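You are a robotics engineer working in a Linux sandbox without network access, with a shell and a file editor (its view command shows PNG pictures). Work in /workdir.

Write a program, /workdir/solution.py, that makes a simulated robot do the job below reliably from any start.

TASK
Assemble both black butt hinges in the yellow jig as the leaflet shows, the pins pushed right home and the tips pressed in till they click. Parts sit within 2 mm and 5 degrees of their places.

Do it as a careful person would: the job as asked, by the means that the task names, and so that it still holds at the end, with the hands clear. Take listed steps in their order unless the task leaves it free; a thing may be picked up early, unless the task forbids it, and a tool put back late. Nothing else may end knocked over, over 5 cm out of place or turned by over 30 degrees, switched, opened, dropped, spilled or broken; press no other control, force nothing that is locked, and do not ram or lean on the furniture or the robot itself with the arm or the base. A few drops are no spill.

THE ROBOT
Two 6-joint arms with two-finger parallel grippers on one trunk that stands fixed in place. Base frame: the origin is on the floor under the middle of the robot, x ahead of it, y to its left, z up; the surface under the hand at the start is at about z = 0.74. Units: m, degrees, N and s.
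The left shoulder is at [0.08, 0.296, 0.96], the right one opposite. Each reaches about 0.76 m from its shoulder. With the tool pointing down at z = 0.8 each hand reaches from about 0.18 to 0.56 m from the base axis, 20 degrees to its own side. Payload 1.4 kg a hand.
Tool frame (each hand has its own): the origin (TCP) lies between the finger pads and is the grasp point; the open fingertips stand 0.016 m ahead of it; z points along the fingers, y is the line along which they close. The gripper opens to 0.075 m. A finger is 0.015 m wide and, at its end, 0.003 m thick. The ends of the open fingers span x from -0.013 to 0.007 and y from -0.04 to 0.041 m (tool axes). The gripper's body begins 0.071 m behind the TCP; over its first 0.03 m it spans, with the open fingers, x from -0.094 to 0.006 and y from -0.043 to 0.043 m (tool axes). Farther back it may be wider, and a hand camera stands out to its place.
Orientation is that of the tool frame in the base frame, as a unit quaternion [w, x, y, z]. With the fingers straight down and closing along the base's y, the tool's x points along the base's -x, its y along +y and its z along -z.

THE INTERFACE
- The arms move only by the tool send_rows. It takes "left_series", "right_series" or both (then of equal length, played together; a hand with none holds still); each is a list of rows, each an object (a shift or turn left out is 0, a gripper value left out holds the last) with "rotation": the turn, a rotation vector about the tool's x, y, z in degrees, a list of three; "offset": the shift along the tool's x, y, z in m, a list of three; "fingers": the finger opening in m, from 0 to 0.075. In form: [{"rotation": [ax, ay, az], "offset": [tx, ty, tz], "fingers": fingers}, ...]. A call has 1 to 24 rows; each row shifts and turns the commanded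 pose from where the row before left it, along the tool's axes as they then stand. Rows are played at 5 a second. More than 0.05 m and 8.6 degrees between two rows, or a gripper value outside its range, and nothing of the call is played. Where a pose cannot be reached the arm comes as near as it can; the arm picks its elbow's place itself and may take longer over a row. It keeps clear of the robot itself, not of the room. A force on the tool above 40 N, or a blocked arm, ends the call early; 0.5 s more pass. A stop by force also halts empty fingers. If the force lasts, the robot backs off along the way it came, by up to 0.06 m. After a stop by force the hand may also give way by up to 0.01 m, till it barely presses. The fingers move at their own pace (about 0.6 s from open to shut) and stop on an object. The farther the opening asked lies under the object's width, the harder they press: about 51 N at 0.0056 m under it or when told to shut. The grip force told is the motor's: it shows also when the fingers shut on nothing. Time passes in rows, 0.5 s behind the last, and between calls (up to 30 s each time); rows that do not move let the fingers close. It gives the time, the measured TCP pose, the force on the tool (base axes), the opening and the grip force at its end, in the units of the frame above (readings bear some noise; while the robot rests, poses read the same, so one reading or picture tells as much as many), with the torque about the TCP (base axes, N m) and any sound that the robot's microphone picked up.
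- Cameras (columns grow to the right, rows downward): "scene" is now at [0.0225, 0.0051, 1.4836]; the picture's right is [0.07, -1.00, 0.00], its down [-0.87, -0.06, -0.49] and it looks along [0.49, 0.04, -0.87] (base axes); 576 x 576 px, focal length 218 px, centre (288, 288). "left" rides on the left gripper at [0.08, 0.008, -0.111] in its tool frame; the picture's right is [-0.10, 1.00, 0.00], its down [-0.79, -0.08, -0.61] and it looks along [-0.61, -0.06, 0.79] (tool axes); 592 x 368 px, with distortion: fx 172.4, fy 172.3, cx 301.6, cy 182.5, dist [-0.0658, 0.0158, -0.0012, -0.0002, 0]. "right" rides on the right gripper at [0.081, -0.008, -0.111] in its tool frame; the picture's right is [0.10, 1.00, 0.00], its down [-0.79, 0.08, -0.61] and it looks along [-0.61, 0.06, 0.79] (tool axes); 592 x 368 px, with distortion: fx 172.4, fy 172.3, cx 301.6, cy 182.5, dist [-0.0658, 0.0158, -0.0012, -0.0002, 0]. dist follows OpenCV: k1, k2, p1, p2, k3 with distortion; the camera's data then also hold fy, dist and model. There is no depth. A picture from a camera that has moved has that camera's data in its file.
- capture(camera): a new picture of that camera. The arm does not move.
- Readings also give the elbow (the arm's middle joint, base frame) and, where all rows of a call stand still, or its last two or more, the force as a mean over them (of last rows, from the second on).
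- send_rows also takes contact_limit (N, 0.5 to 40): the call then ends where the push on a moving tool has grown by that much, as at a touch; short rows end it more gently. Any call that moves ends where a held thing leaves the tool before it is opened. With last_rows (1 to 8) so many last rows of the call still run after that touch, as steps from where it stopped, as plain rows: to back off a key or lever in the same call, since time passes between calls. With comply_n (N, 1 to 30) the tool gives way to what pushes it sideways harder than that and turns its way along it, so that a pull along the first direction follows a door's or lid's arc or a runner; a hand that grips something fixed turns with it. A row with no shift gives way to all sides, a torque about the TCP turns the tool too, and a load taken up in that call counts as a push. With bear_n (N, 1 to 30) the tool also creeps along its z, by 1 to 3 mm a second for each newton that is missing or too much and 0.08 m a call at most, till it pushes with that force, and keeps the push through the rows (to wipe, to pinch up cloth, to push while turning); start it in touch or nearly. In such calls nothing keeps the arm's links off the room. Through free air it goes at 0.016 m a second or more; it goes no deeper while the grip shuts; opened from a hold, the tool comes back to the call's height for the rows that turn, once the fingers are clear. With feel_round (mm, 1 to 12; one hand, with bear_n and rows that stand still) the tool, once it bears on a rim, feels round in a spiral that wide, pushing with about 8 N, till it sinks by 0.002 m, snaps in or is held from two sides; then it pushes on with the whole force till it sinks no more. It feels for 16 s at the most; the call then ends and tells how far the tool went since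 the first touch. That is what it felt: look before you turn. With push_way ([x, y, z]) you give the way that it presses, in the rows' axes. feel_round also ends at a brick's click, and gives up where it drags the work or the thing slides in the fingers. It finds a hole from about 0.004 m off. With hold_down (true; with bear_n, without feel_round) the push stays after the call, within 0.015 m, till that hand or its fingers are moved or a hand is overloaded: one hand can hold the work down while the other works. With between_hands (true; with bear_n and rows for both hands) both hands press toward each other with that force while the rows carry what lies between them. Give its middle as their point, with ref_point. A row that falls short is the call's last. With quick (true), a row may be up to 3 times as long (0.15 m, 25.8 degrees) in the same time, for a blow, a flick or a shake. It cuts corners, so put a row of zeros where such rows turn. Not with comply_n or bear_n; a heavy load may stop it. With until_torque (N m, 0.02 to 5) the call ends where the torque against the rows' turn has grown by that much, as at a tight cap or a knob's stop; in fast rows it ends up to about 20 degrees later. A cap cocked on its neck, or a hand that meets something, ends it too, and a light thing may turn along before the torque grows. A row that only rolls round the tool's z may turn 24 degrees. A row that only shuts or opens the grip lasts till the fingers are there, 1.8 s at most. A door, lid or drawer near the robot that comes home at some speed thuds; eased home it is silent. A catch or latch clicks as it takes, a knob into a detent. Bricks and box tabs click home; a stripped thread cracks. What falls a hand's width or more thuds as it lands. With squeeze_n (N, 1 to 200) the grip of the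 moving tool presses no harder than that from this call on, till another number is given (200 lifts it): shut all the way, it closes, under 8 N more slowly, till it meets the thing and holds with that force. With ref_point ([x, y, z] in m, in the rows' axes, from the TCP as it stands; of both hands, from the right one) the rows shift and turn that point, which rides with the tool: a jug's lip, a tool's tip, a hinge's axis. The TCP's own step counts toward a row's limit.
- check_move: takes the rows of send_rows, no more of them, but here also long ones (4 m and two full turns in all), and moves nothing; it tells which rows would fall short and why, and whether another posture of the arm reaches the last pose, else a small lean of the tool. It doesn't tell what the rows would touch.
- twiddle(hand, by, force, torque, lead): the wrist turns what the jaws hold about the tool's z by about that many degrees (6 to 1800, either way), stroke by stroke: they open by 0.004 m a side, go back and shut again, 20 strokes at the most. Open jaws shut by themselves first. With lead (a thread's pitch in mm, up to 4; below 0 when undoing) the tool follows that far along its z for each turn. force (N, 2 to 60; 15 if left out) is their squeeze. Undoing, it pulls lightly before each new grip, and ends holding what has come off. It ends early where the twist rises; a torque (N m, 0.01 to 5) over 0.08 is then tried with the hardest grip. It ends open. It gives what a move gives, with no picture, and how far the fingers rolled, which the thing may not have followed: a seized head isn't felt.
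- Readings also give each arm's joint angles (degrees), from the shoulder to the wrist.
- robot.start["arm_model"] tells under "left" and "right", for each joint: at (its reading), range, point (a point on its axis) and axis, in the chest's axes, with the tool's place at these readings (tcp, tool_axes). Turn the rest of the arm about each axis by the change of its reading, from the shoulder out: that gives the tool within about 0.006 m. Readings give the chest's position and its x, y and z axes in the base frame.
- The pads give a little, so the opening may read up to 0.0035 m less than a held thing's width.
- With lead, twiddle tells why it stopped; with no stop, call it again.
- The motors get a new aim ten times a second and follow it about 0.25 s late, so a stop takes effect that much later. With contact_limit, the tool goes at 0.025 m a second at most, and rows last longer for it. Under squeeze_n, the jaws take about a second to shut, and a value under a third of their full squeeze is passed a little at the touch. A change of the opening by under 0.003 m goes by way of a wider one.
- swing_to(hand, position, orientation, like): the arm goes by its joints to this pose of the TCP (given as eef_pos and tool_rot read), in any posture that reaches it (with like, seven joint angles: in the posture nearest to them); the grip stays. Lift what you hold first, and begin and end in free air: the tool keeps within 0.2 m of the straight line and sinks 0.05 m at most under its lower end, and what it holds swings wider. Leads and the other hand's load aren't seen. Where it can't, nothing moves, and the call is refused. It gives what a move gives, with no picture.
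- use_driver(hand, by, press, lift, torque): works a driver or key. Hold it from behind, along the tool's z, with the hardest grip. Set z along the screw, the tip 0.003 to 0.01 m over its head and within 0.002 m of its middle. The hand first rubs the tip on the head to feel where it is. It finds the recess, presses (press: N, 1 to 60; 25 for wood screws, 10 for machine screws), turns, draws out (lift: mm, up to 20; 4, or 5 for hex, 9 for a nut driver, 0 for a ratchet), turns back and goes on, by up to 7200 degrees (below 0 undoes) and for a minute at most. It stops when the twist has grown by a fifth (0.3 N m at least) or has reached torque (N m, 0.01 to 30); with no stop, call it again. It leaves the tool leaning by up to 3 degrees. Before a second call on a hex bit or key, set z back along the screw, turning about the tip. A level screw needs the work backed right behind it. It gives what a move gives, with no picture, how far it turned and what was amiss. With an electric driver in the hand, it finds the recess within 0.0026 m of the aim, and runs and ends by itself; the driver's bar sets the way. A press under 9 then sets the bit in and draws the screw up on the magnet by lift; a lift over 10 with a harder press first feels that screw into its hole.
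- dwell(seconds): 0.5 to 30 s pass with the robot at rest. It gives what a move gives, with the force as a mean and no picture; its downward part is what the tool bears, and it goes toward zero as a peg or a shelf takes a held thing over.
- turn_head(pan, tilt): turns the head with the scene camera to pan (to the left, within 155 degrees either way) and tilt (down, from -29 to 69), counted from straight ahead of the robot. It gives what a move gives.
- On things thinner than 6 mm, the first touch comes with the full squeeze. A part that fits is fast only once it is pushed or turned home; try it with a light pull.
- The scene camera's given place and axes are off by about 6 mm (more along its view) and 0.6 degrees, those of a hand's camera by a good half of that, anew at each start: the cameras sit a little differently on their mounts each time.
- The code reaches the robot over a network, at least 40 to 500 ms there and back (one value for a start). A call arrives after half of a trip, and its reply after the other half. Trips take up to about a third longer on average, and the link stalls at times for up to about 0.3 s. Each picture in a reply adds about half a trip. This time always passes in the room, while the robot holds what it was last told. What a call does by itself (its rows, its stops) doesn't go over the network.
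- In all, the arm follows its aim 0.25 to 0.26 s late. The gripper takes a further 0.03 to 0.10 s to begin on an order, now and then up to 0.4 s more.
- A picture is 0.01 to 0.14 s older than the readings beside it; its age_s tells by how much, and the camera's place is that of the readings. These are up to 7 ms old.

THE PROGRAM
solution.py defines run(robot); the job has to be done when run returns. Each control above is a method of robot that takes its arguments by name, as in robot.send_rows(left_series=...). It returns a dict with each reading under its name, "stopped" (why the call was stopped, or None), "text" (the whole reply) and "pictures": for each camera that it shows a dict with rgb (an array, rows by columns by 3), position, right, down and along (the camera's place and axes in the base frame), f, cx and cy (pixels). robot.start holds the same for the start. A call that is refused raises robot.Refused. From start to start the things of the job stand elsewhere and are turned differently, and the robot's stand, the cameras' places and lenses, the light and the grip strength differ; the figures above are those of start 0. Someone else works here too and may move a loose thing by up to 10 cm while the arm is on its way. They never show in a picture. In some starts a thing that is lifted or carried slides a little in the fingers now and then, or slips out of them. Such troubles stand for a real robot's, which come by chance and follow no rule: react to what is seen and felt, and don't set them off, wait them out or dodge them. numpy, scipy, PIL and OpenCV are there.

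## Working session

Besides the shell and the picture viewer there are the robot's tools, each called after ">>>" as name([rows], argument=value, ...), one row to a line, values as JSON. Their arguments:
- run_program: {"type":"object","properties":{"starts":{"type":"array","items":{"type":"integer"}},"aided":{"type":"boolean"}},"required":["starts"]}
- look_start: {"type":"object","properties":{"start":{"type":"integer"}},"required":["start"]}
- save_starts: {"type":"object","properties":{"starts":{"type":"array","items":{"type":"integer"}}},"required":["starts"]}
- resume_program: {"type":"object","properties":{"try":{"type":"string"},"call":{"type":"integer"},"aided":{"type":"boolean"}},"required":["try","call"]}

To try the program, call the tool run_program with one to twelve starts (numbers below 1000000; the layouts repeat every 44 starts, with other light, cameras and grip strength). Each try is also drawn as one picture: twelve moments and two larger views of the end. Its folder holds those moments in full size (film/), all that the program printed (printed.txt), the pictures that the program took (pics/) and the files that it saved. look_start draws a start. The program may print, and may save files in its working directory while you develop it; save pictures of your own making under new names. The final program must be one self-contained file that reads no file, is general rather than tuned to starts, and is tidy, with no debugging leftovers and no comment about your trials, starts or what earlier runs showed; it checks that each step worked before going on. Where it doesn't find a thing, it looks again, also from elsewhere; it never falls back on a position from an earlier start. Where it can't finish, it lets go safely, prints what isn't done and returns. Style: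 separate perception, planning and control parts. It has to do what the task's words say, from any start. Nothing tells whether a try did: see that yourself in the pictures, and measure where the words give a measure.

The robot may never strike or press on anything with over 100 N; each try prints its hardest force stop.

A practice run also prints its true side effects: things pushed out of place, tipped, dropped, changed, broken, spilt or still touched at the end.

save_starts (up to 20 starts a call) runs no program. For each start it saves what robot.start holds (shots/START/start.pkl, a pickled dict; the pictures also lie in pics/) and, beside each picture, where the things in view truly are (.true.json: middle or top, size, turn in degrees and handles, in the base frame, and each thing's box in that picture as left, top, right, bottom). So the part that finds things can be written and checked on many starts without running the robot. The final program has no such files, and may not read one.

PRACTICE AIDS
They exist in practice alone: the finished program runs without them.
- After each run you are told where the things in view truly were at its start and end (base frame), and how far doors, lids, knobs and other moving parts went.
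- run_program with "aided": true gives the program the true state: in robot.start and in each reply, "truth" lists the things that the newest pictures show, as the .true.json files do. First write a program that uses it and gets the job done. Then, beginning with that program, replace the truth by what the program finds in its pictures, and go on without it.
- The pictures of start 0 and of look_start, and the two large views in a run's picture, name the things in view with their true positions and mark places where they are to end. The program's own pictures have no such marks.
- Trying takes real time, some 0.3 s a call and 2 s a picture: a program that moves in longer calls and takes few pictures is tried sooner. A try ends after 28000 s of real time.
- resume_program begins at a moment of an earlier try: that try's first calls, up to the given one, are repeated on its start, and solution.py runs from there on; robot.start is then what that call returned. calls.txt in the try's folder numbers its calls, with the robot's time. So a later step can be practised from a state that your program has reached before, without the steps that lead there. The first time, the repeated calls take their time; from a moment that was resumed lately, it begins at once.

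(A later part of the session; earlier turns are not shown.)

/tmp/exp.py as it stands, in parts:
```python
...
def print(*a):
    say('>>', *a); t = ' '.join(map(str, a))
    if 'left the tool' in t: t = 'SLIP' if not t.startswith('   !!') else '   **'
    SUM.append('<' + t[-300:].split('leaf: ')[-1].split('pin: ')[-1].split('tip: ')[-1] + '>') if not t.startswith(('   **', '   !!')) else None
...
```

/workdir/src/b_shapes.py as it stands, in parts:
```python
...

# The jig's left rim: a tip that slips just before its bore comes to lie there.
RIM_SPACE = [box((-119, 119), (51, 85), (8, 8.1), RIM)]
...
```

```bash
cd /workdir && sed -n 1560,2000p solution.py | head -c 29900
```

```text
        arm.reach(above, within=5, step=12 * MM)
    except OutOfReach:
        across = unit(np.cross(above[:3, 3] - arm.kinematics.points[0], Z))
        leaning = [(abs(lean) / 8, raised(arm, twisted(above, np.r_[0, 0, 0, lean * DEG * across]), gap))
                   for lean in (-24, -16, -8, 8, 16, 24)]
        arm.reach(easiest(arm.kinematics, leaning), within=5, step=12 * MM)


def travel(arm, goal, fingers=None):
    """Goes up, then across to over the goal; a wide turn is made the way round that the joints allow."""
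    lift(arm, fingers or 0)
    goal = raised(arm, goal, fingers or 0)
    posture = arm.kinematics.posture(goal)
    if posture is not None and np.abs(posture - arm.angles).max() > 130 * DEG:
        arm.reach(raised(arm, arm.kinematics.forward((arm.angles + posture) / 2)[0]), within=10)
    arm.reach(goal, within=4, fingers=fingers)


def backed(tool, distance):
    return tool @ pose(-distance * Z)


# ======================================================================================
# The job: finding, taking and putting down
# ======================================================================================

def sightings(bench, arm, name):
    """Yields loose parts of a kind, looking from one spot after another.

    One that went astray comes first; after the holder and the jig, the arm's whole side of the table is searched.
    """
    holder, jig = (bench.fixtures[kind].pose[:3, 3] for kind in (HOLDERS[name], JIG))
    around = np.array([(0, 0, 0), (-0.03, 0.09, 0), (-0.03, -0.09, 0), (-0.12, 0, 0), (0.08, 0, 0)])
    sweep = [np.array([x, arm.side * y, TABLE_Z]) for x in (0.25, 0.37, 0.5) for y in (0.26, 0.08, 0.44)]
    spots = [(spot, False) for spot in (*(holder + around), (holder + jig) / 2, jig, *sweep)]
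    if name in bench.lost:
        spots = [(spot, True) for spot in bench.lost[name] + around] + spots
    for spot, strays_only in spots:
        try:
            parts = bench.survey(arm, name, spot)
            strays = [part.centre() for part in parts if not bench.in_slot(part)]
            if strays and np.linalg.norm((strays[0] - spot)[:2]) > 80 * MM:
                parts = bench.survey(arm, name, strays[0])
        except Trouble as trouble:
            print(f"{name}: {trouble}")
            continue
        if strays_only and len(parts) < bench.left(name):
            parts = [part for part in parts if not bench.in_slot(part)]
        yield from sorted(parts, key=lambda part: bench.in_slot(part) * np.linalg.norm(part.centre() - jig))


def choose_transfer(bench, arm, part, seat):
    """A part's grip, its arrival, and whether it has to be stowed in its holder first; None where no grip reaches it.

    A stray part is reached for with all the room that there is, and not twice in the same way.
    """
    plays, shunned = ([0], []) if bench.in_slot(part) else ([3 * MM, 1.2 * MM, 0], bench.missed)
    for play, stowing in itertools.product(plays, (False, True)):
        place = bench.free_slot(part, part.centre()) if stowing else seat
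        if plan := plan_transfer(arm.kinematics, arm.side, part, place, bench.obstacles(part), play, shunned, stowing):
            return *plan, stowing
    print(f"{part.name}: no grip reaches the one at {part.centre().round(3)}")
    shunned.clear()
    return None


def fetch(bench, arm, name, seat):
    """Takes a part for a seat, and gives the grip and the pose in which the part is to arrive."""
    for _ in range(3):
        for part in sightings(bench, arm, name):
            if choice := choose_transfer(bench, arm, part, seat):
                break
        else:
            break
        grip, arrival, stowing = choice
        bench.missed.append(part.pose @ grip)
        take(bench, arm, part, grip)
        bench.missed.clear()
        if not stowing:
            return grip, arrival
        put_down(bench, arm, arrival)
    raise Trouble(f"no {name} can be taken")


def take(bench, arm, part, grip):
    """Grips a loose part and lifts it."""
    spot = bench.lost[part.name] = bench.taken_from = part.centre()
    travel(arm, backed(part.pose @ grip, 22 * MM), fingers=STRADDLE)
    for distance, slack, within in ((22, 3.0, 2.0), (4, 1.0, 1.3), (0, 1.0, (1.5, 1.2, 0.6))):
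        before = part.pose
        view = bench.look(arm, spot, [lying(part, slack, slack)])
        if view.support(part) < 0.3:
            part.pose = before
            if distance and view.support(part, best=distance < 10) < 0.3:       # close by, the hand may hide much of it
                raise Trouble(f"the {part.name} is not where it was")
        arm.reach(backed(part.pose @ grip, distance * MM), within, tries=6, step=8 * MM)
    arm.fingers(0.0)
    least, most = (1.5, 8) if part.name == PIN and grip[1, 3] > 10 * MM else (10, 15)       # by the shank, or not
    if not least * MM < arm.gap < most * MM:
        raise Trouble(f"the fingers did not close on the {part.name}")
    hold = inverse(arm.tool) @ part.pose
    hold[1, 3] = 0
    hold[:3, :3] = rot(np.cross(hold[:3, 1], unit(hold[:3, 1] * [1, 0, 1]))) @ hold[:3, :3]
    bench.loose.remove(part)
    del bench.lost[part.name]
    arm.held, arm.hold = part, hold
    lift(arm)
    bench.look(arm, spot)


def let_go(arm):
    """Opens the fingers and draws them back along their own length."""
    arm.held = None
    arm.fingers(STRADDLE)
    arm.reach(backed(arm.tool, 22 * MM), within=4, step=8 * MM)


def put_down(bench, arm, place):
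    """Lays the held part in a slot of its holder."""
    for height in (30 * MM, 10 * MM):
        travel(arm, shifted(place, height * Z) @ inverse(arm.hold))
        bench.look(arm, place[:3, 3])
        arm.reach(shifted(place, 10 * MM * Z) @ inverse(arm.hold), step=8 * MM)
    arm.feed(place @ inverse(arm.hold), -Z, 0.5 * MM, 12 * MM, 0.4)
    arm.held.pose = place
    bench.loose.append(arm.held)
    let_go(arm)


def free_hand(bench, arm):
    """After a trouble: puts back what the hand still holds, or notes where it was lost."""
    try:
        if arm.held and arm.gap > 1.5 * MM:
            put_down(bench, arm, bench.free_slot(arm.held, bench.taken_from))
    except Trouble as trouble:
        print(f"putting back: {trouble}")
    try:
        if arm.held:
            bench.lost[arm.held.name] = arm.held.at(arm.tool @ arm.hold).centre()
            if arm.gap > 1.5 * MM:
                arm.feed(shifted(arm.tool, (TABLE_Z - arm.tool[2, 3]) * Z), -Z, 20 * MM, 15 * MM, 0.2)
        let_go(arm)
    except Trouble as trouble:
        print(f"letting go: {trouble}")
    arm.held = None


# ======================================================================================
# The job: putting the parts in
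# ======================================================================================

LEAF_OFFSETS = [(0, 0, 0), (0, 1.2, 0), (0, -1.2, 0), (-1.2, 0, 0), (1.2, 0, 0)]
BORE_OFFSETS = [(0, 0, 0), (0, 0, 0), (0, 0, -1.5), (0, 0, 1.5), (1.3, 0, 0), (-1.3, 0, 0)]


def sight(bench, arm, spot, low):
    """Finds how the held part now lies in the fingers, and the fingers before the jig.

    Low over the yellow jig the outline of a pin or tip is too faint to go by, while a pin's
    point stands out against the hinge.
    """
    part = arm.held
    view = bench.look(arm, spot, firm=low and part.name not in LEAVES)
    if view.support(part) < 0.35 and part.name in LEAVES:
        raise Trouble(f"the {part.name} has shifted in the fingers")
    if low and part.name == PIN:
        arm.hold = inverse(view.carrier.body.pose) @ with_point_seen(view, part)


def approaches(bench, arm, arrival, way, clear, offsets, point=(0, 0, 0)):
    """Lines the held part up, clear short of its arrival, once for each offset; yields the tool's goal."""
    def tool_for(aim, short):
        return shifted(aim, -short * way) @ inverse(arm.hold)

    spot = arrival[:3, 3]
    for offset in offsets:
        aim = shifted(arrival, np.array(offset) * MM)
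        travel(arm, tool_for(aim, clear + 8 * MM))
        sight(bench, arm, spot, low=False)
        arm.reach(tool_for(aim, clear + 5 * MM), within=1.5, step=6 * MM)
        sight(bench, arm, spot, low=True)
        arm.reach(tool_for(aim, clear + 1 * MM), within=1 + np.abs(way), step=4 * MM)
        for _ in range(3):
            sight(bench, arm, spot, low=True)
            before = arm.command
            arm.settle(tool_for(aim, clear), within=0.7 + 1.5 * np.abs(way), tries=8, point=apply(arm.hold, point))
            if np.linalg.norm(twist_between(before, arm.command)[:3]) < 1.5 * MM:
                break
        yield tool_for(aim, 0)
        arm.reach(tool_for(aim, clear + 5 * MM), within=3, step=6 * MM)
    raise Trouble(f"the {arm.held.name} does not go into its place")


def lay_leaf(bench, arm, hinge, grip, arrival):
    leaf = arm.held
    clearance = hinge.place[:3, :3] @ ((-0.4, 0, 0) if leaf.name == LEAF3 else (0.4, 0.6, 0)) * MM
    for goal in approaches(bench, arm, shifted(arrival, clearance), -Z, 15 * MM, LEAF_OFFSETS):
        arm.feed(goal, -Z, 0.5 * MM, 15 * MM, 0.4)
        if arm.short(goal, -Z) > 2.5 * MM and arm.sway(goal, -Z, hinge.place[:3, 1]):
            arm.feed(goal, -Z, 0.5 * MM, 12 * MM, 0.2)
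        if arm.short(goal, -Z) < 3 * MM:
            break
    leaf.pose, hinge.parts[leaf.name] = hinge.seat(leaf.name), leaf
    let_go(arm)


def insert_pin(bench, arm, hinge, grip, arrival):
    """Leads the pin halfway in, takes a new grip farther out on its head, and pushes it home."""
    pin, way = arm.held, arrival[:3, 1]
    travel(arm, shifted(arrival, -55 * MM * way) @ inverse(arm.hold))       # from here the camera sees more of the jig
    bench.look(arm, arrival[:3, 3], firm=True)
    for goal in approaches(bench, arm, arrival, way, PIN_LENGTH + 2 * MM, BORE_OFFSETS, PIN_LENGTH * Y):
        if arm.feed(goal, way, PIN_LENGTH - 9 * MM, 13 * MM, 0.5):
            break
    try:
        slide_in(arm, goal, way, 52 * MM)
        picture = arm.capture()
        picture.pose = arm.mount
        if shank_shows(picture, arm.hold, arm.short(goal, way) + 14 * MM):
            raise Trouble("the pin has gone past the bore")
        pin.pose = shifted(arrival, -arm.short(goal, way) * way)
        goal = shifted(arrival @ grip, -3.5 * MM * way - 0.4 * MM * Z)
        grip_anew(bench, arm, hinge, inverse(arrival) @ goal)
        slide_in(arm, goal, way, 4 * MM)
        arm.press(goal, way, arm.hold[:3, 3], PUSHES[PIN])
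    except Trouble:
        if arm.gap > 1.5 * MM and arm.held:
            hinge.checked -= set(LEAVES)
            arm.reach(shifted(goal, -(PIN_LENGTH + 10 * MM) * way), within=5, step=6 * MM)
        if arm.held and (arm.gap > 1.5 * MM or arm.short(goal, way) > PIN_LENGTH - 20 * MM):
            raise
    pin.pose, hinge.parts[PIN] = shifted(arrival, -max(arm.short(goal, way), 0) * way), pin
    let_go(arm)


def grip_anew(bench, arm, hinge, grip):
    """Lets the half-inserted pin settle in its bore, so that the fingers do not lever the hinge."""
    pin, arm.held = arm.held, None
    hinge.parts[PIN] = pin
    arm.fingers(STRADDLE)
    arm.reach(pin.pose @ grip, within=2, step=5 * MM)
    bench.look(arm, pin.pose[:3, 3], [Unknown(pin, spread(np.array([0.2, 2, 0.2]), 0.05))])
    arm.reach(pin.pose @ grip, within=(0.8, 1.5, 0.8), tries=8, step=5 * MM)
    arm.fingers(0.0)
    if arm.gap < 8 * MM:
        raise Trouble("the fingers did not close on the pin")
    arm.held, arm.hold = hinge.parts.pop(PIN), inverse(grip)


def slide_in(arm, goal, way, till):
    """Feeds the pin through the knuckles, easing it a little each time that it binds."""
    for nudge in ((0, 0, 0), (0, 0, -3), (3, 0, 3), (-6, 0, 0), (3, 0, 3), (0, 0, -3)):
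        if any(nudge):
            arm.play([shifted(arm.command, np.array(nudge) * MM - 20 * MM * way)], step=5 * MM)
        if arm.feed(goal, way, till, 20 * MM, 0.4) or arm.short(goal, way) < till + 4 * MM:
            return
    raise Trouble("the pin jams in the knuckles")


def insert_tip(bench, arm, hinge, grip, arrival):
    """Presses the tip in till it clicks, or till it holds against a light pull."""
    tip, way, clicks = arm.held, -arrival[:3, 1], arm.clicks
    for goal in approaches(bench, arm, arrival, way, STEM_LENGTH + 3 * MM, BORE_OFFSETS[:4], -STEM_LENGTH * Y):
        arm.feed(goal, way, 2 * MM, 9 * MM, 0.5)
        arm.press(goal, way, arm.hold[:3, 3], PUSHES[TIP])
        if arm.clicks > clicks or not arm.feed(shifted(goal, -8 * MM * way), -way, 0, 21 * MM, 0.3):
            break
    tip.pose, hinge.parts[TIP] = arrival, tip
    let_go(arm)


def push_home(bench, arm, hinge, name):
    """Sees whether a pin or tip is home, and while it is not, pushes it with the edges of the nearly shut fingers."""
    part, limit = hinge.parts[name], {PIN: 0.4 * MM, TIP: 0.2 * MM}[name]
    for push in range(4):
        if part.name == TIP or standing_out(hinge, name) < 10 * MM:
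            if measure_head(bench, arm, hinge, name) < limit + push * 0.3 * MM:
                return
        if push == 3:
            raise Trouble(f"the {name} stays short of home")
        seat, out = hinge.seat(name), standing_out(hinge, name)
        way = -arm.side * seat[:3, 1]
        goal, touch = plan_push(arm.kinematics, arm.side, seat)
        travel(arm, shifted(goal, -(out + 9 * MM) * way), fingers=3 * MM)
        bench.look(arm, seat[:3, 3])
        arm.reach(shifted(goal, -(out + 8 * MM) * way), within=(1, 2, 1.5), step=8 * MM)
        arm.feed(goal, way, -3 * MM, 9 * MM + out / 4, 0.6)
        met = arm.press(goal, way, touch, PUSHES[name], rock=3 * MM if push or name == TIP else 0)
        arm.reach(shifted(goal, -(out + 7 * MM) * way), within=4, step=8 * MM)
        part.pose = seat
        if not met:
            bench.give_up(hinge, name)
            raise Trouble(f"the {name} is no longer in the hinge")


def standing_out(hinge, name):
    """How far a pin or tip is thought to stand out from its seat."""
    return np.linalg.norm(hinge.parts[name].pose[:3, 3] - hinge.seat(name)[:3, 3])


# ======================================================================================
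# The job: the checks
# ======================================================================================

def check_leaves(bench, arm, hinge):
    """Sees by their screw holes whether the leaves lie flat in the nest, from a second place if they do not seem to."""
    doubtful = [hinge.parts[name] for name in LEAVES if name in hinge.parts]
    for distance, shift in ((0.16, 20 * MM), (0.14, 0)):
        travel(arm, viewpoint(arm.kinematics, arm.side, apply(hinge.place, shift * Y), distance), fingers=OPEN)
        picture = bench.look(arm, hinge.place[:3, 3]).picture
        for leaf in list(doubtful):
            offsets = hole_offsets(picture, leaf.at(hinge.place))
            near = np.all(np.abs(offsets[:, :2]) < np.array([2.8, 1.7]) * MM, axis=1)
            if near[:2].any() and near.sum() > 1:
                leaf.pose = hinge.place @ pose(np.median(offsets[near], axis=0))
                doubtful.remove(leaf)
                hinge.checked.add(leaf.name)
        if not doubtful:
            return
    for leaf in doubtful:
        bench.give_up(hinge, leaf.name)
    raise Trouble(f"the {doubtful[0].name} does not lie flat in its nest")


def measure_head(bench, arm, hinge, name):
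    """How far the head of a pin or tip stands out from the end of its nest."""
    outward = arm.side * hinge.place[:3, 1]
    end = shifted(hinge.seat(name), -((hinge.parts[LEAF3].pose - hinge.place)[:3, 3] @ outward) * outward)
    travel(arm, viewpoint(arm.kinematics, arm.side, end[:3, 3] + 10 * MM * outward, 0.13), fingers=OPEN)
    gap = head_gap(bench.look(arm, end[:3, 3]).picture, end[:3, 3], outward)
    if gap < -3 * MM:
        raise Trouble("the hinge has moved in its nest")
    hinge.parts[name].pose = shifted(hinge.seat(name), max(gap, 0) * outward)
    return gap


# ======================================================================================
# The job: the order of the steps
# ======================================================================================

class Hands:
    """The left hand serves the leaves and tips, the right the pins; only one is at the jig at a time."""

    def __init__(self, bench, left, right):
        self.bench, self.left, self.right, self.busy = bench, left, right, None

    def for_part(self, name):
        arm = self.right if name == PIN else self.left
        if self.busy is not arm:
            self.stand_by()
        self.busy = arm
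        return arm

    def stand_by(self):
        if arm := self.busy:
            rack = self.bench.fixtures[PIN_RACK if arm is self.right else TIP_RACK]
            travel(arm, viewpoint(arm.kinematics, arm.side, rack.pose[:3, 3], 0.26, wide=True), fingers=OPEN)
        self.busy = None


def do_step(bench, arm, hinge, name):
    if name not in hinge.parts:
        grip, arrival = fetch(bench, arm, name, hinge.seat(name))
        {PIN: insert_pin, TIP: insert_tip}.get(name, lay_leaf)(bench, arm, hinge, grip, arrival)
    if name in LEAVES:
        check_leaves(bench, arm, hinge)
    else:
        push_home(bench, arm, hinge, name)
        hinge.checked.add(name)


def assemble(bench, hands, hinge):
    """Does the hinge's open steps in the leaflet's order, each till its check passes."""
    failures = dict.fromkeys(ORDER, 0)
    while name := next((name for name in ORDER if name not in hinge.checked), None):
        if failures[name] == ATTEMPTS:
            return
        try:
            do_step(bench, hands.for_part(name), hinge, name)
        except Trouble as trouble:
            print(f"{hinge.label} hinge, {name}: {trouble}")
            failures[name] += 1
            free_hand(bench, hands.busy)
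            hands.busy.error.distrust()


def inspect(bench, hands):
    """Checks the heads again, since later steps may have jarred them; the pins, which sit looser, come last."""
    for name, hinge in itertools.product((TIP, PIN), bench.hinges):
        if name in hinge.checked:
            hinge.checked.remove(name)
            assemble(bench, hands, hinge)


def get_ready(robot, arm):
    """Moves an arm out of the head's view, and calibrates its camera."""
    shots = [(Picture(robot.start["pictures"][arm.name]), arm.gap)]
    for place in ((0.27, 0.4, 0.97), (0.33, 0.44, 0.92), (0.24, 0.42, 1.0)):
        try:
            arm.swing(pose(np.multiply(place, (1, arm.side, 1)), DOWN))
            shots.append((arm.capture(), arm.gap))
            arm.mount = calibrate(inverse(arm.reading) @ shots[-1][0].pose, shots)
            return
        except Trouble as trouble:
            print(trouble)
    raise Trouble(f"the {arm.name} arm could not be made ready")


def find_bench(robot):
    for turn in (None, (0, 55), (-15, 62), (15, 62), (0, 67)):
        if turn:
            robot.turn_head(pan=turn[0], tilt=turn[1])
        try:
            return Bench(find_fixtures(Picture(robot.capture(camera="scene")["pictures"]["scene"])))
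        except Trouble as trouble:
            print(trouble)
    raise Trouble("the jig and the holders were not found")


def finish(bench, hands):
    for hinge in bench.hinges:
        assemble(bench, hands, hinge)
    inspect(bench, hands)
    undone = [f"{name} of the {hinge.label} hinge" for hinge in bench.hinges for name in ORDER
              if name not in hinge.checked]
    print("Not done: " + ", ".join(undone) if undone else "Both hinges are assembled.")
    hands.stand_by()


def run(robot):
    try:
        arms = [Arm(robot, name) for name in ("left", "right")]
        for arm in arms:
            get_ready(robot, arm)
        bench = find_bench(robot)
        finish(bench, Hands(bench, *arms))
    except (Trouble, robot.Refused) as trouble:
        print(f"Stopped: {trouble}")
```

```bash
cd /workdir && grep -n "a tip that slips just before" src/*.py && sed -i "s/# The jig's left rim: a tip that slips just before its bore comes to lie there./# The jig's left rim, which lies under a tip on its way to the bore./" src/b_shapes.py && python3 - <<'E'
import glob
for f in glob.glob('src/*.py'):
    s=open(f).read()
    t=s.rstrip('\n')+'\n'
    if s!=t: print(f,'trailing',len(s)-len(t))
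E
cat dev/build.py; tail -c 100 src/d_fit.py | od -c | tail -3; head -c 60 src/e_plan.py | od -c | head -3
```

```text
src/b_shapes.py:217:# The jig's left rim: a tip that slips just before its bore comes to lie there.
src/d_fit.py trailing 1
# usage: build.py [experiment.py [run_dir checkpoint]] | final
import sys, base64, zlib; sys.path.insert(0,'/workdir/dev')
from lib import *
s=source()
if sys.argv[1]!='final':
    s+=open('/workdir/dev/harness.py').read()
    if len(sys.argv)>2:
        blob=pickle.load(open(sys.argv[2]+'/log.pkl','rb'))['states'][sys.argv[3]]
        st=pickle.loads(blob)
        s+='\nimport base64, zlib\nBLOB=zlib.decompress(base64.b64decode(%r))\n'%base64.b64encode(zlib.compress(blob)).decode()
    s+='\n'+open(sys.argv[1]).read()
open('/workdir/solution.py','w').write(s); compile(s,'solution.py','exec'); print(len(s))
0000120                           r   e   t   u   r   n       p   a   r
0000140   t   s  \n  \n
0000144
0000000  \n  \n   #       =   =   =   =   =   =   =   =   =   =   =   =
0000020   =   =   =   =   =   =   =   =   =   =   =   =   =   =   =   =
*
```

```bash
cd /workdir && python3 - <<'E'
s=open('src/d_fit.py').read().rstrip('\n')+'\n'
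open('src/d_fit.py','w').write(s)
E
python3 dev/build.py final && diff dev/final_c.py solution.py; cp solution.py dev/final_c.py; cp -r src dev/src_c; python3 -m py_compile solution.py; md5sum solution.py
```

```text
98955
307c307
< # The jig's left rim: a tip that slips just before its bore comes to lie there.
---
> # The jig's left rim, which lies under a tip on its way to the bore.
943d942
< 
7826898659480999cf38a9eee72792c3  solution.py
```

>>> run_program(starts=[1024,1025,1026,1027,1028,1029,1030,1031,1032,1033,1034,1035], aided=false)

```text
start 1024: the program ran to its end; ended at 593 s after 455 calls; force stops 0; side effects: none; picture: runs/048_start1024/film.png
truly, at the start (base frame, m): three-knuckle leaf middle [0.447, 0.297, 0.764], turned 8.0 degrees; two-knuckle leaf middle [0.364, 0.297, 0.764], turned 179.0 degrees; button-head pin middle [0.381, -0.402, 0.764], turned 10.0 degrees; three-knuckle leaf middle [0.435, 0.163, 0.764], turned 8.0 degrees; two-knuckle leaf middle [0.364, 0.163, 0.764], turned 179.0 degrees; button-head pin middle [0.429, -0.402, 0.764], turned 10.0 degrees; button tip middle [0.265, 0.196, 0.763], turned 90.0 degrees; button tip middle [0.265, 0.14, 0.763], turned 90.0 degrees; leaflet middle [0.66, -0.096, 0.873], turned -86.0 degrees
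truly, at the end (base frame, m): three-knuckle leaf middle [0.354, -0.07, 0.77], turned 0.0 degrees; two-knuckle leaf middle [0.32, -0.07, 0.77], turned 180.0 degrees; button-head pin middle [0.455, -0.083, 0.77], turned 0.0 degrees; three-knuckle leaf middle [0.474, -0.07, 0.77], turned -10.0 degrees; two-knuckle leaf middle [0.44, -0.07, 0.77], turned -179.0 degrees; button-head pin middle [0.335, -0.083, 0.77], turned 0.0 degrees; button tip middle [0.334, -0.014, 0.77], turned 162.0 degrees; leaflet middle [0.66, -0.096, 0.873], turned -86.0 degrees
Both hinges are assembled.

start 1025: the program ran to its end; ended at 830 s after 525 calls; force stops 0; side effects: none; picture: runs/048_start1025/film.png
truly, at the start (base frame, m): three-knuckle leaf middle [0.597, 0.347, 0.764], turned 8.0 degrees; two-knuckle leaf middle [0.514, 0.347, 0.764], turned 179.0 degrees; button-head pin middle [0.531, -0.352, 0.764], turned 10.0 degrees; three-knuckle leaf middle [0.597, 0.213, 0.764], turned 8.0 degrees; two-knuckle leaf middle [0.514, 0.213, 0.764], turned 179.0 degrees; button-head pin middle [0.579, -0.352, 0.764], turned 10.0 degrees; button tip middle [0.415, 0.246, 0.763], turned 90.0 degrees; button tip middle [0.415, 0.19, 0.763], turned 90.0 degrees
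truly, at the end (base frame, m): three-knuckle leaf middle [0.504, -0.02, 0.77], turned -5.0 degrees; two-knuckle leaf middle [0.47, -0.02, 0.77], turned -179.0 degrees; button-head pin middle [0.605, -0.033, 0.77], turned 1.0 degrees; three-knuckle leaf middle [0.625, -0.02, 0.77], turned -6.0 degrees; two-knuckle leaf middle [0.59, -0.02, 0.77], turned -179.0 degrees; button-head pin middle [0.485, -0.033, 0.77], turned -180.0 degrees; button tip middle [0.484, 0.035, 0.77], turned 7.0 degrees; button tip middle [0.604, 0.035, 0.77], turned -180.0 degrees; leaflet middle [0.774, -0.015, 0.873], turned -88.0 degrees
Both hinges are assembled.

start 1026: the program ran to its end; ended at 590 s after 461 calls; force stops 0; side effects: none; picture: runs/048_start1026/film.png
truly, at the start (base frame, m): three-knuckle leaf middle [0.497, 0.297, 0.764], turned 8.0 degrees; two-knuckle leaf middle [0.414, 0.297, 0.764], turned 179.0 degrees; button-head pin middle [0.431, -0.402, 0.764], turned 10.0 degrees; three-knuckle leaf middle [0.497, 0.163, 0.764], turned 8.0 degrees; two-knuckle leaf middle [0.414, 0.163, 0.764], turned 179.0 degrees; button-head pin middle [0.479, -0.402, 0.764], turned 10.0 degrees; button tip middle [0.315, 0.196, 0.763], turned 90.0 degrees; button tip middle [0.315, 0.14, 0.763], turned 90.0 degrees; leaflet middle [0.691, -0.067, 0.873], turned -97.0 degrees
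truly, at the end (base frame, m): three-knuckle leaf middle [0.404, -0.07, 0.77], turned -14.0 degrees; two-knuckle leaf middle [0.37, -0.07, 0.77], turned -179.0 degrees; button-head pin middle [0.505, -0.083, 0.77], turned 0.0 degrees; three-knuckle leaf middle [0.524, -0.07, 0.77], turned 1.0 degrees; two-knuckle leaf middle [0.49, -0.07, 0.77], turned 179.0 degrees; button-head pin middle [0.385, -0.083, 0.77], turned 4.0 degrees; button tip middle [0.384, -0.015, 0.77], turned 167.0 degrees; leaflet middle [0.691, -0.067, 0.873], turned -97.0 degrees
Both hinges are assembled.

start 1027: the program ran to its end; ended at 739 s after 473 calls; force stops 0; side effects: none; picture: runs/048_start1027/film.png
truly, at the start (base frame, m): three-knuckle leaf middle [0.497, 0.347, 0.764], turned 8.0 degrees; two-knuckle leaf middle [0.414, 0.347, 0.764], turned 179.0 degrees; button-head pin middle [0.431, -0.352, 0.764], turned 10.0 degrees; three-knuckle leaf middle [0.494, 0.213, 0.764], turned 9.0 degrees; two-knuckle leaf middle [0.414, 0.213, 0.764], turned 179.0 degrees; button-head pin middle [0.479, -0.352, 0.764], turned 10.0 degrees; button tip middle [0.315, 0.246, 0.763], turned 90.0 degrees; button tip middle [0.315, 0.19, 0.763], turned 90.0 degrees
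truly, at the end (base frame, m): three-knuckle leaf middle [0.404, -0.02, 0.77], turned -7.0 degrees; two-knuckle leaf middle [0.37, -0.02, 0.77], turned 180.0 degrees; button-head pin middle [0.505, -0.033, 0.77], turned 1.0 degrees; three-knuckle leaf middle [0.524, -0.02, 0.77], turned -3.0 degrees; two-knuckle leaf middle [0.49, -0.02, 0.77], turned -180.0 degrees; button-head pin middle [0.385, -0.033, 0.77], turned 1.0 degrees; button tip middle [0.384, 0.035, 0.77], turned 137.0 degrees; button tip middle [0.504, 0.036, 0.77], turned 174.0 degrees; leaflet middle [0.721, -0.036, 0.873], turned -89.0 degrees
Both hinges are assembled.

start 1028: the program ran to its end; ended at 818 s after 515 calls; force stops 0; side effects: none; picture: runs/048_start1028/film.png
truly, at the start (base frame, m): three-knuckle leaf middle [0.547, 0.347, 0.764], turned 8.0 degrees; two-knuckle leaf middle [0.467, 0.348, 0.764], turned 176.0 degrees; button-head pin middle [0.481, -0.352, 0.764], turned 10.0 degrees; three-knuckle leaf middle [0.547, 0.213, 0.764], turned 8.0 degrees; two-knuckle leaf middle [0.464, 0.213, 0.764], turned 179.0 degrees; button-head pin middle [0.529, -0.352, 0.764], turned 10.0 degrees; button tip middle [0.365, 0.246, 0.763], turned 90.0 degrees; button tip middle [0.365, 0.19, 0.763], turned 90.0 degrees
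truly, at the end (base frame, m): three-knuckle leaf middle [0.455, -0.02, 0.77], turned 2.0 degrees; two-knuckle leaf middle [0.421, -0.02, 0.77], turned -178.0 degrees; button-head pin middle [0.555, -0.033, 0.77], turned 0.0 degrees; three-knuckle leaf middle [0.574, -0.02, 0.77], turned -4.0 degrees; two-knuckle leaf middle [0.54, -0.02, 0.77], turned -179.0 degrees; button-head pin middle [0.435, -0.033, 0.77], turned 3.0 degrees; button tip middle [0.434, 0.035, 0.77], turned 4.0 degrees; button tip middle [0.554, 0.035, 0.771], turned -5.0 degrees; leaflet middle [0.765, 0.071, 0.873], turned -93.0 degrees
Both hinges are assembled.

start 1029: the program ran to its end; ended at 852 s after 529 calls; force stops 0; side effects: none; picture: runs/048_start1029/film.png
truly, at the start (base frame, m): three-knuckle leaf middle [0.597, 0.247, 0.764], turned 8.0 degrees; two-knuckle leaf middle [0.514, 0.247, 0.764], turned 179.0 degrees; button-head pin middle [0.531, -0.452, 0.764], turned 10.0 degrees; three-knuckle leaf middle [0.581, 0.113, 0.764], turned 9.0 degrees; two-knuckle leaf middle [0.514, 0.113, 0.764], turned 179.0 degrees; button-head pin middle [0.579, -0.452, 0.764], turned 10.0 degrees; button tip middle [0.415, 0.146, 0.763], turned 90.0 degrees; button tip middle [0.415, 0.09, 0.763], turned 90.0 degrees
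truly, at the end (base frame, m): three-knuckle leaf middle [0.505, -0.12, 0.77], turned 3.0 degrees; two-knuckle leaf middle [0.471, -0.12, 0.77], turned -178.0 degrees; button-head pin middle [0.605, -0.133, 0.77], turned 0.0 degrees; three-knuckle leaf middle [0.625, -0.12, 0.77], turned 2.0 degrees; two-knuckle leaf middle [0.59, -0.12, 0.77], turned -179.0 degrees; button-head pin middle [0.485, -0.133, 0.77], turned 180.0 degrees; button tip middle [0.485, -0.065, 0.77], turned 180.0 degrees; leaflet middle [0.772, -0.238, 0.873], turned -103.0 degrees
Both hinges are assembled.

start 1030: the program ran to its end; ended at 656 s after 479 calls; force stops 0; side effects: none; picture: runs/048_start1030/film.png
truly, at the start (base frame, m): three-knuckle leaf middle [0.497, 0.347, 0.764], turned 8.0 degrees; two-knuckle leaf middle [0.414, 0.347, 0.764], turned 179.0 degrees; button-head pin middle [0.431, -0.352, 0.764], turned 10.0 degrees; three-knuckle leaf middle [0.489, 0.213, 0.764], turned 8.0 degrees; two-knuckle leaf middle [0.414, 0.213, 0.764], turned 179.0 degrees; button-head pin middle [0.479, -0.352, 0.764], turned 10.0 degrees; button tip middle [0.315, 0.246, 0.763], turned 90.0 degrees; button tip middle [0.315, 0.19, 0.763], turned 90.0 degrees; leaflet middle [0.703, -0.003, 0.873], turned -96.0 degrees
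truly, at the end (base frame, m): three-knuckle leaf middle [0.404, -0.02, 0.77], turned 3.0 degrees; two-knuckle leaf middle [0.37, -0.02, 0.77], turned 180.0 degrees; button-head pin middle [0.505, -0.033, 0.77], turned 0.0 degrees; three-knuckle leaf middle [0.525, -0.02, 0.77], turned -6.0 degrees; two-knuckle leaf middle [0.49, -0.02, 0.77], turned -179.0 degrees; button-head pin middle [0.385, -0.033, 0.77], turned 1.0 degrees; button tip middle [0.384, 0.036, 0.77], turned 85.0 degrees; button tip middle [0.505, 0.035, 0.77], turned 4.0 degrees; leaflet middle [0.703, -0.003, 0.873], turned -96.0 degrees
Both hinges are assembled.

start 1031: the program ran to its end; ended at 762 s after 496 calls; force stops 0; side effects: none; picture: runs/048_start1031/film.png
truly, at the start (base frame, m): three-knuckle leaf middle [0.497, 0.397, 0.764], turned 8.0 degrees; two-knuckle leaf middle [0.414, 0.397, 0.764], turned 179.0 degrees; button-head pin middle [0.431, -0.302, 0.764], turned 10.0 degrees; three-knuckle leaf middle [0.497, 0.263, 0.764], turned 8.0 degrees; two-knuckle leaf middle [0.414, 0.263, 0.764], turned 179.0 degrees; button-head pin middle [0.479, -0.302, 0.764], turned 10.0 degrees; button tip middle [0.315, 0.296, 0.763], turned 90.0 degrees; button tip middle [0.315, 0.24, 0.763], turned 90.0 degrees
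truly, at the end (base frame, m): three-knuckle leaf middle [0.405, 0.03, 0.77], turned -3.0 degrees; two-knuckle leaf middle [0.371, 0.03, 0.77], turned -179.0 degrees; button-head pin middle [0.505, 0.017, 0.77], turned -178.0 degrees; three-knuckle leaf middle [0.524, 0.03, 0.77], turned 1.0 degrees; two-knuckle leaf middle [0.49, 0.03, 0.77], turned 180.0 degrees; button-head pin middle [0.385, 0.017, 0.77], turned -180.0 degrees; button tip middle [0.385, 0.086, 0.77], turned 147.0 degrees; button tip middle [0.504, 0.086, 0.77], turned 20.0 degrees; leaflet middle [0.71, -0.017, 0.873], turned -86.0 degrees
far hinge, pin: the right arm stopped in row 9 (right hand): the held thing left the tool; the commanded pose is now the measured one
near hinge, pin: the right arm stopped in row 5 (right hand): the held thing left the tool; the commanded pose is now the measured one
Both hinges are assembled.

start 1032: the program ran to its end; ended at 708 s after 471 calls; force stops 0; side effects: none; picture: runs/048_start1032/film.png
truly, at the start (base frame, m): three-knuckle leaf middle [0.497, 0.347, 0.764], turned 8.0 degrees; two-knuckle leaf middle [0.414, 0.347, 0.764], turned 179.0 degrees; button-head pin middle [0.431, -0.352, 0.764], turned 10.0 degrees; three-knuckle leaf middle [0.497, 0.213, 0.764], turned 8.0 degrees; two-knuckle leaf middle [0.414, 0.213, 0.764], turned 179.0 degrees; button-head pin middle [0.479, -0.352, 0.764], turned 10.0 degrees; button tip middle [0.315, 0.246, 0.763], turned 90.0 degrees; button tip middle [0.315, 0.19, 0.763], turned 90.0 degrees; leaflet middle [0.678, 0.032, 0.873], turned -83.0 degrees
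truly, at the end (base frame, m): three-knuckle leaf middle [0.404, -0.02, 0.77], turned 0.0 degrees; two-knuckle leaf middle [0.37, -0.02, 0.77], turned 179.0 degrees; button-head pin middle [0.505, -0.033, 0.77], turned 0.0 degrees; three-knuckle leaf middle [0.524, -0.02, 0.77], turned -7.0 degrees; two-knuckle leaf middle [0.49, -0.02, 0.77], turned -180.0 degrees; button-head pin middle [0.385, -0.033, 0.77], turned 2.0 degrees; button tip middle [0.384, 0.035, 0.771], turned -172.0 degrees; button tip middle [0.504, 0.035, 0.77], turned -179.0 degrees; leaflet middle [0.678, 0.032, 0.873], turned -83.0 degrees
far hinge, pin: the pin is not where it was
Both hinges are assembled.

start 1033: the program ran to its end; ended at 889 s after 620 calls; force stops 0; side effects: none; picture: runs/048_start1033/film.png
truly, at the start (base frame, m): three-knuckle leaf middle [0.497, 0.347, 0.764], turned 8.0 degrees; two-knuckle leaf middle [0.414, 0.347, 0.764], turned 179.0 degrees; button-head pin middle [0.431, -0.352, 0.764], turned 10.0 degrees; three-knuckle leaf middle [0.497, 0.213, 0.764], turned 8.0 degrees; two-knuckle leaf middle [0.414, 0.213, 0.764], turned 179.0 degrees; button-head pin middle [0.479, -0.352, 0.764], turned 10.0 degrees; button tip middle [0.315, 0.246, 0.763], turned 90.0 degrees; button tip middle [0.315, 0.19, 0.763], turned 90.0 degrees; leaflet middle [0.695, -0.125, 0.873], turned -92.0 degrees
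truly, at the end (base frame, m): three-knuckle leaf middle [0.404, -0.02, 0.77], turned -9.0 degrees; two-knuckle leaf middle [0.37, -0.02, 0.77], turned -180.0 degrees; button-head pin middle [0.505, -0.032, 0.77], turned -1.0 degrees; three-knuckle leaf middle [0.524, -0.02, 0.77], turned 10.0 degrees; two-knuckle leaf middle [0.49, -0.02, 0.77], turned -179.0 degrees; button-head pin middle [0.385, -0.033, 0.77], turned 178.0 degrees; button tip middle [0.384, 0.035, 0.77], turned 173.0 degrees; button tip middle [0.505, 0.036, 0.771], turned -169.0 degrees; leaflet middle [0.695, -0.125, 0.873], turned -92.0 degrees
far hinge, three-knuckle leaf: the left arm stopped in row 3 (left hand): the held thing left the tool; the commanded pose is now the measured one
far hinge, three-knuckle leaf: the left arm stopped in row 1 (left hand): the held thing left the tool; the commanded pose is now the measured one
far hinge, two-knuckle leaf: the left arm stopped in row 12 (left hand): the held thing left the tool; the commanded pose is now the measured one
near hinge, two-knuckle leaf: the left arm stopped in row 13 (left hand): the held thing left the tool; the commanded pose is now the measured one
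near hinge, two-knuckle leaf: the two-knuckle leaf has shifted in the fingers
Both hinges are assembled.

start 1034: the program ran to its end; ended at 596 s after 468 calls; force stops 0; side effects: none; picture: runs/048_start1034/film.png
truly, at the start (base frame, m): three-knuckle leaf middle [0.497, 0.447, 0.764], turned 8.0 degrees; two-knuckle leaf middle [0.414, 0.447, 0.764], turned 179.0 degrees; button-head pin middle [0.431, -0.252, 0.764], turned 10.0 degrees; three-knuckle leaf middle [0.497, 0.313, 0.764], turned 8.0 degrees; two-knuckle leaf middle [0.408, 0.314, 0.764], turned 180.0 degrees; button-head pin middle [0.479, -0.252, 0.764], turned 10.0 degrees; button tip middle [0.315, 0.346, 0.763], turned 90.0 degrees; button tip middle [0.315, 0.29, 0.763], turned 90.0 degrees; leaflet middle [0.689, 0.061, 0.873], turned -100.0 degrees
truly, at the end (base frame, m): three-knuckle leaf middle [0.404, 0.08, 0.77], turned -4.0 degrees; two-knuckle leaf middle [0.37, 0.08, 0.77], turned 180.0 degrees; button-head pin middle [0.505, 0.067, 0.77], turned 6.0 degrees; three-knuckle leaf middle [0.524, 0.08, 0.77], turned -1.0 degrees; two-knuckle leaf middle [0.49, 0.08, 0.77], turned -179.0 degrees; button-head pin middle [0.385, 0.067, 0.77], turned 2.0 degrees; button tip middle [0.384, 0.135, 0.771], turned -179.0 degrees; button tip middle [0.504, 0.135, 0.77], turned 0.0 degrees; leaflet middle [0.689, 0.061, 0.873], turned -100.0 degrees
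Both hinges are assembled.

start 1035: the program ran to its end; ended at 808 s after 573 calls; force stops 0; side effects: none; picture: runs/048_start1035/film.png
truly, at the start (base frame, m): three-knuckle leaf middle [0.597, 0.347, 0.764], turned 8.0 degrees; two-knuckle leaf middle [0.514, 0.347, 0.764], turned 179.0 degrees; button-head pin middle [0.531, -0.352, 0.764], turned 10.0 degrees; three-knuckle leaf middle [0.597, 0.213, 0.764], turned 8.0 degrees; two-knuckle leaf middle [0.514, 0.213, 0.764], turned 179.0 degrees; button-head pin middle [0.579, -0.352, 0.764], turned 10.0 degrees; button tip middle [0.415, 0.246, 0.763], turned 90.0 degrees; button tip middle [0.415, 0.19, 0.763], turned 90.0 degrees
truly, at the end (base frame, m): three-knuckle leaf middle [0.505, -0.02, 0.77], turned -9.0 degrees; two-knuckle leaf middle [0.47, -0.02, 0.77], turned -178.0 degrees; button-head pin middle [0.605, -0.033, 0.77], turned 0.0 degrees; three-knuckle leaf middle [0.625, -0.02, 0.77], turned 1.0 degrees; two-knuckle leaf middle [0.59, -0.02, 0.77], turned -179.0 degrees; button-head pin middle [0.485, -0.033, 0.77], turned -180.0 degrees; button tip middle [0.484, 0.035, 0.77], turned 162.0 degrees; button tip middle [0.605, 0.035, 0.771], turned -179.0 degrees; leaflet middle [0.771, -0.122, 0.873], turned -106.0 degrees
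Both hinges are assembled.
```

```bash
cd /workdir && md5sum solution.py dev/final_c.py && for s in 1024 1026 1029; do echo $s; ls runs/048_start$s; ls runs/048_start$s/film; ls runs/048_start$s/pics/*.png | tail -6; done
```

```text
7826898659480999cf38a9eee72792c3  solution.py
7826898659480999cf38a9eee72792c3  dev/final_c.py
1024
calls.txt
film
film.png
pics
printed.txt
solution.py
00_0s.png
01_28s.png
02_51s.png
03_94s.png
04_118s.png
05_151s.png
06_188s.png
07_235s.png
08_294s.png
09_405s.png
10_501s.png
11_593s.png
runs/048_start1024/pics/456_right.png
runs/048_start1024/pics/458_right.png
runs/048_start1024/pics/478_right.png
runs/048_start1024/pics/480_right.png
runs/048_start1024/pics/482_right.png
runs/048_start1024/pics/500_right.png
1026
calls.txt
film
film.png
pics
printed.txt
solution.py
00_0s.png
01_29s.png
02_60s.png
03_88s.png
04_111s.png
05_142s.png
06_188s.png
07_240s.png
08_300s.png
09_373s.png
10_492s.png
11_590s.png
runs/048_start1026/pics/459_right.png
runs/048_start1026/pics/461_right.png
runs/048_start1026/pics/480_right.png
runs/048_start1026/pics/482_right.png
runs/048_start1026/pics/484_right.png
runs/048_start1026/pics/505_right.png
1029
calls.txt
film
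film.png
pics
printed.txt
solution.py
00_0s.png
01_44s.png
02_78s.png
03_112s.png
04_164s.png
05_209s.png
06_294s.png
07_364s.png
08_504s.png
09_621s.png
10_808s.png
11_852s.png
runs/048_start1029/pics/531_right.png
runs/048_start1029/pics/533_right.png
runs/048_start1029/pics/551_right.png
runs/048_start1029/pics/553_right.png
runs/048_start1029/pics/555_right.png
runs/048_start1029/pics/576_right.png
```

```bash
cd /workdir && python3 - <<'E'
import glob
from PIL import Image, ImageDraw
rows=[]
for s in (1024,1026,1029):
    fs=sorted(glob.glob(f'runs/048_start{s}/pics/*_left.png'))[-2:]
    print(fs)
    rows.append([(f,Image.open(f).convert('RGB')) for f in fs])
W,H=300,220
out=Image.new('RGB',(2*W*2+10,3*H*2+20),'white')
for i,r in enumerate(rows):
    for j,(f,im) in enumerate(r):
        c=im.crop((150,20,450,240)).resize((W*2,H*2),Image.BICUBIC)
        ImageDraw.Draw(c).text((4,4),f,fill='red')
        out.paste(c,(j*(W*2+10),i*(H*2+10)))
out.save('dev/check048.png')
E
```

```text
['runs/048_start1024/pics/450_left.png', 'runs/048_start1024/pics/452_left.png']
['runs/048_start1026/pics/453_left.png', 'runs/048_start1026/pics/456_left.png']
['runs/048_start1029/pics/523_left.png', 'runs/048_start1029/pics/526_left.png']
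```

View /workdir/dev/check048.png

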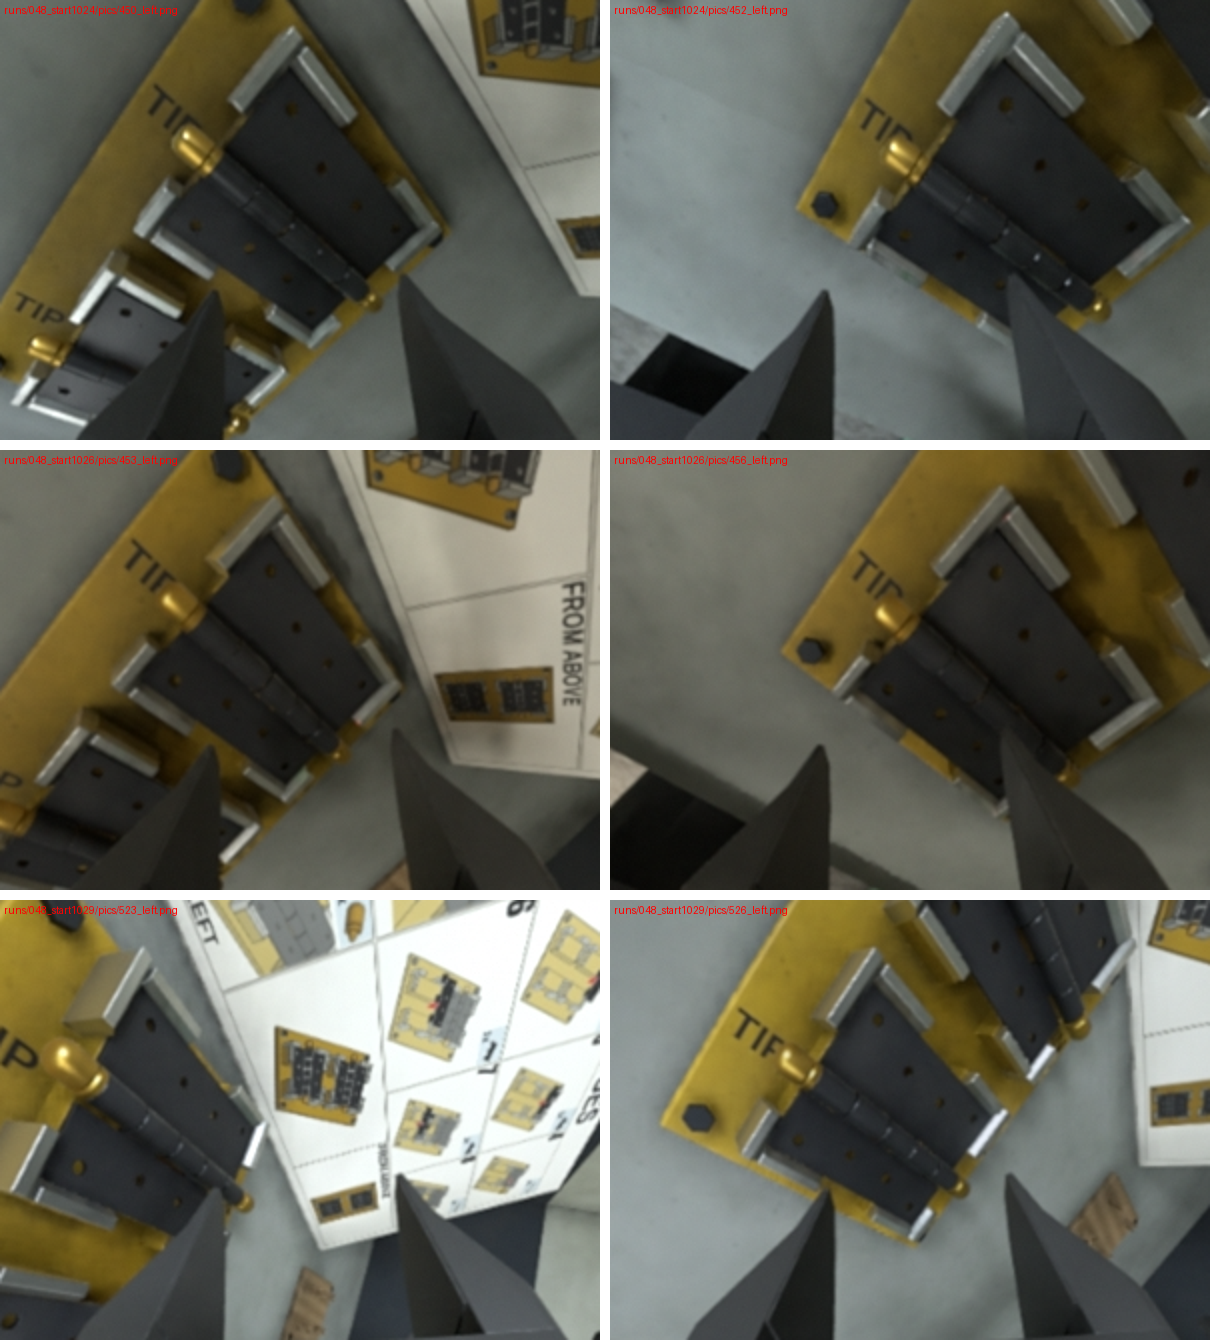

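View /workdir/runs/048_start1024/film.png

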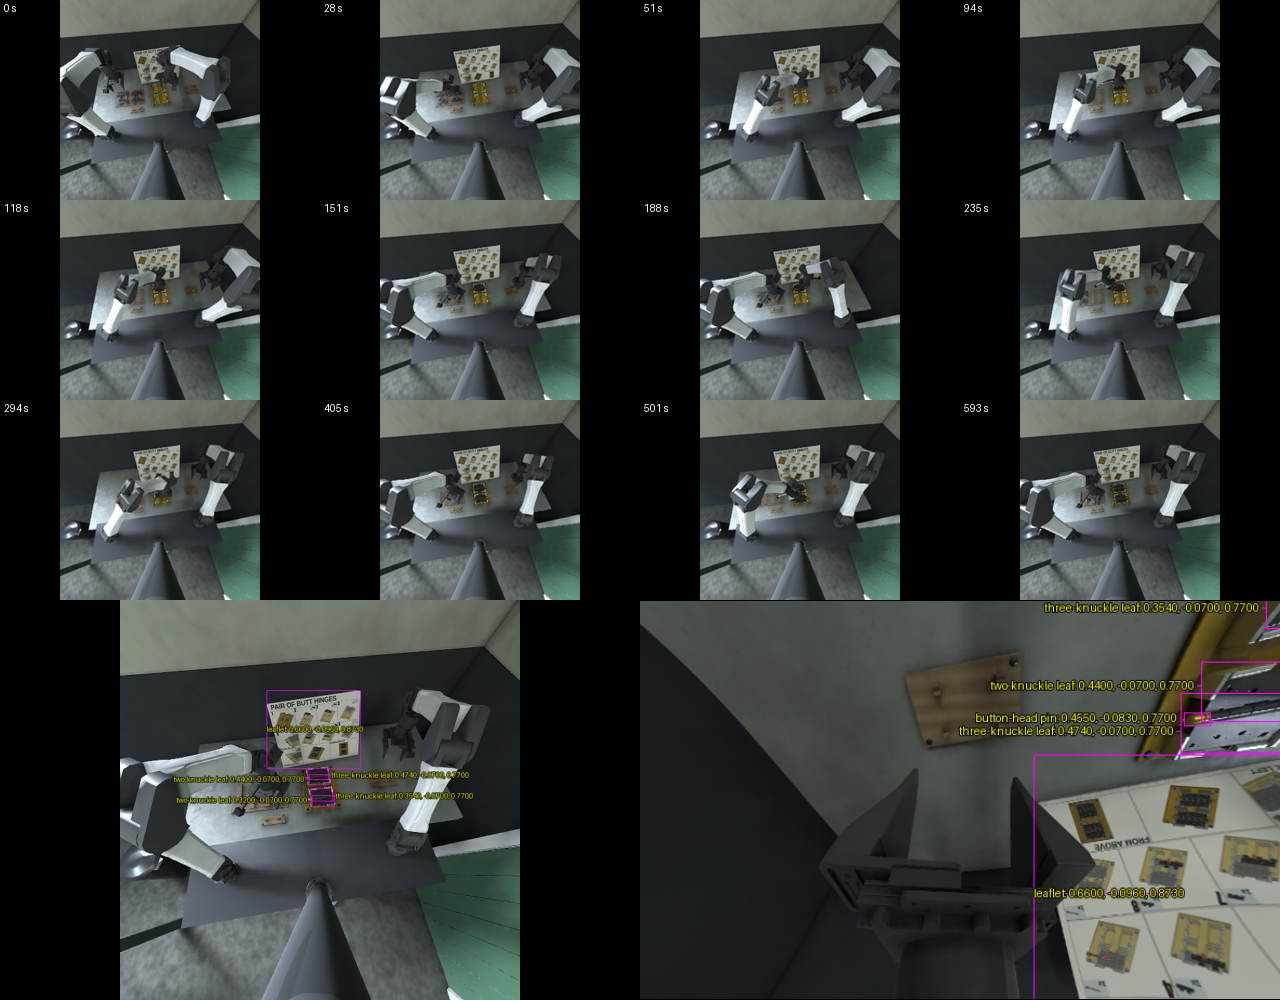

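```bash
cd /workdir && head -5 runs/048_start1024/calls.txt | cut -c1-300; for s in $(seq 1024 1035); do echo "$s snaps: $(grep -ciE 'snap|click' runs/048_start$s/calls.txt) thuds: $(grep -ciE 'thud' runs/048_start$s/calls.txt) same file: $(cmp -s solution.py runs/048_start$s/solution.py && echo yes || echo no)"; done
```

```text
1 1.2 s swing_to
2 1.3 s capture
3 3.0 s swing_to
4 3.1 s capture
5 3.5 s capture
1024 snaps: 0 thuds: 0 same file: yes
1025 snaps: 0 thuds: 0 same file: yes
1026 snaps: 0 thuds: 0 same file: yes
1027 snaps: 0 thuds: 0 same file: yes
1028 snaps: 0 thuds: 0 same file: yes
1029 snaps: 0 thuds: 0 same file: yes
1030 snaps: 0 thuds: 0 same file: yes
1031 snaps: 0 thuds: 0 same file: yes
1032 snaps: 0 thuds: 0 same file: yes
1033 snaps: 0 thuds: 0 same file: yes
1034 snaps: 0 thuds: 0 same file: yes
1035 snaps: 0 thuds: 0 same file: yes
```

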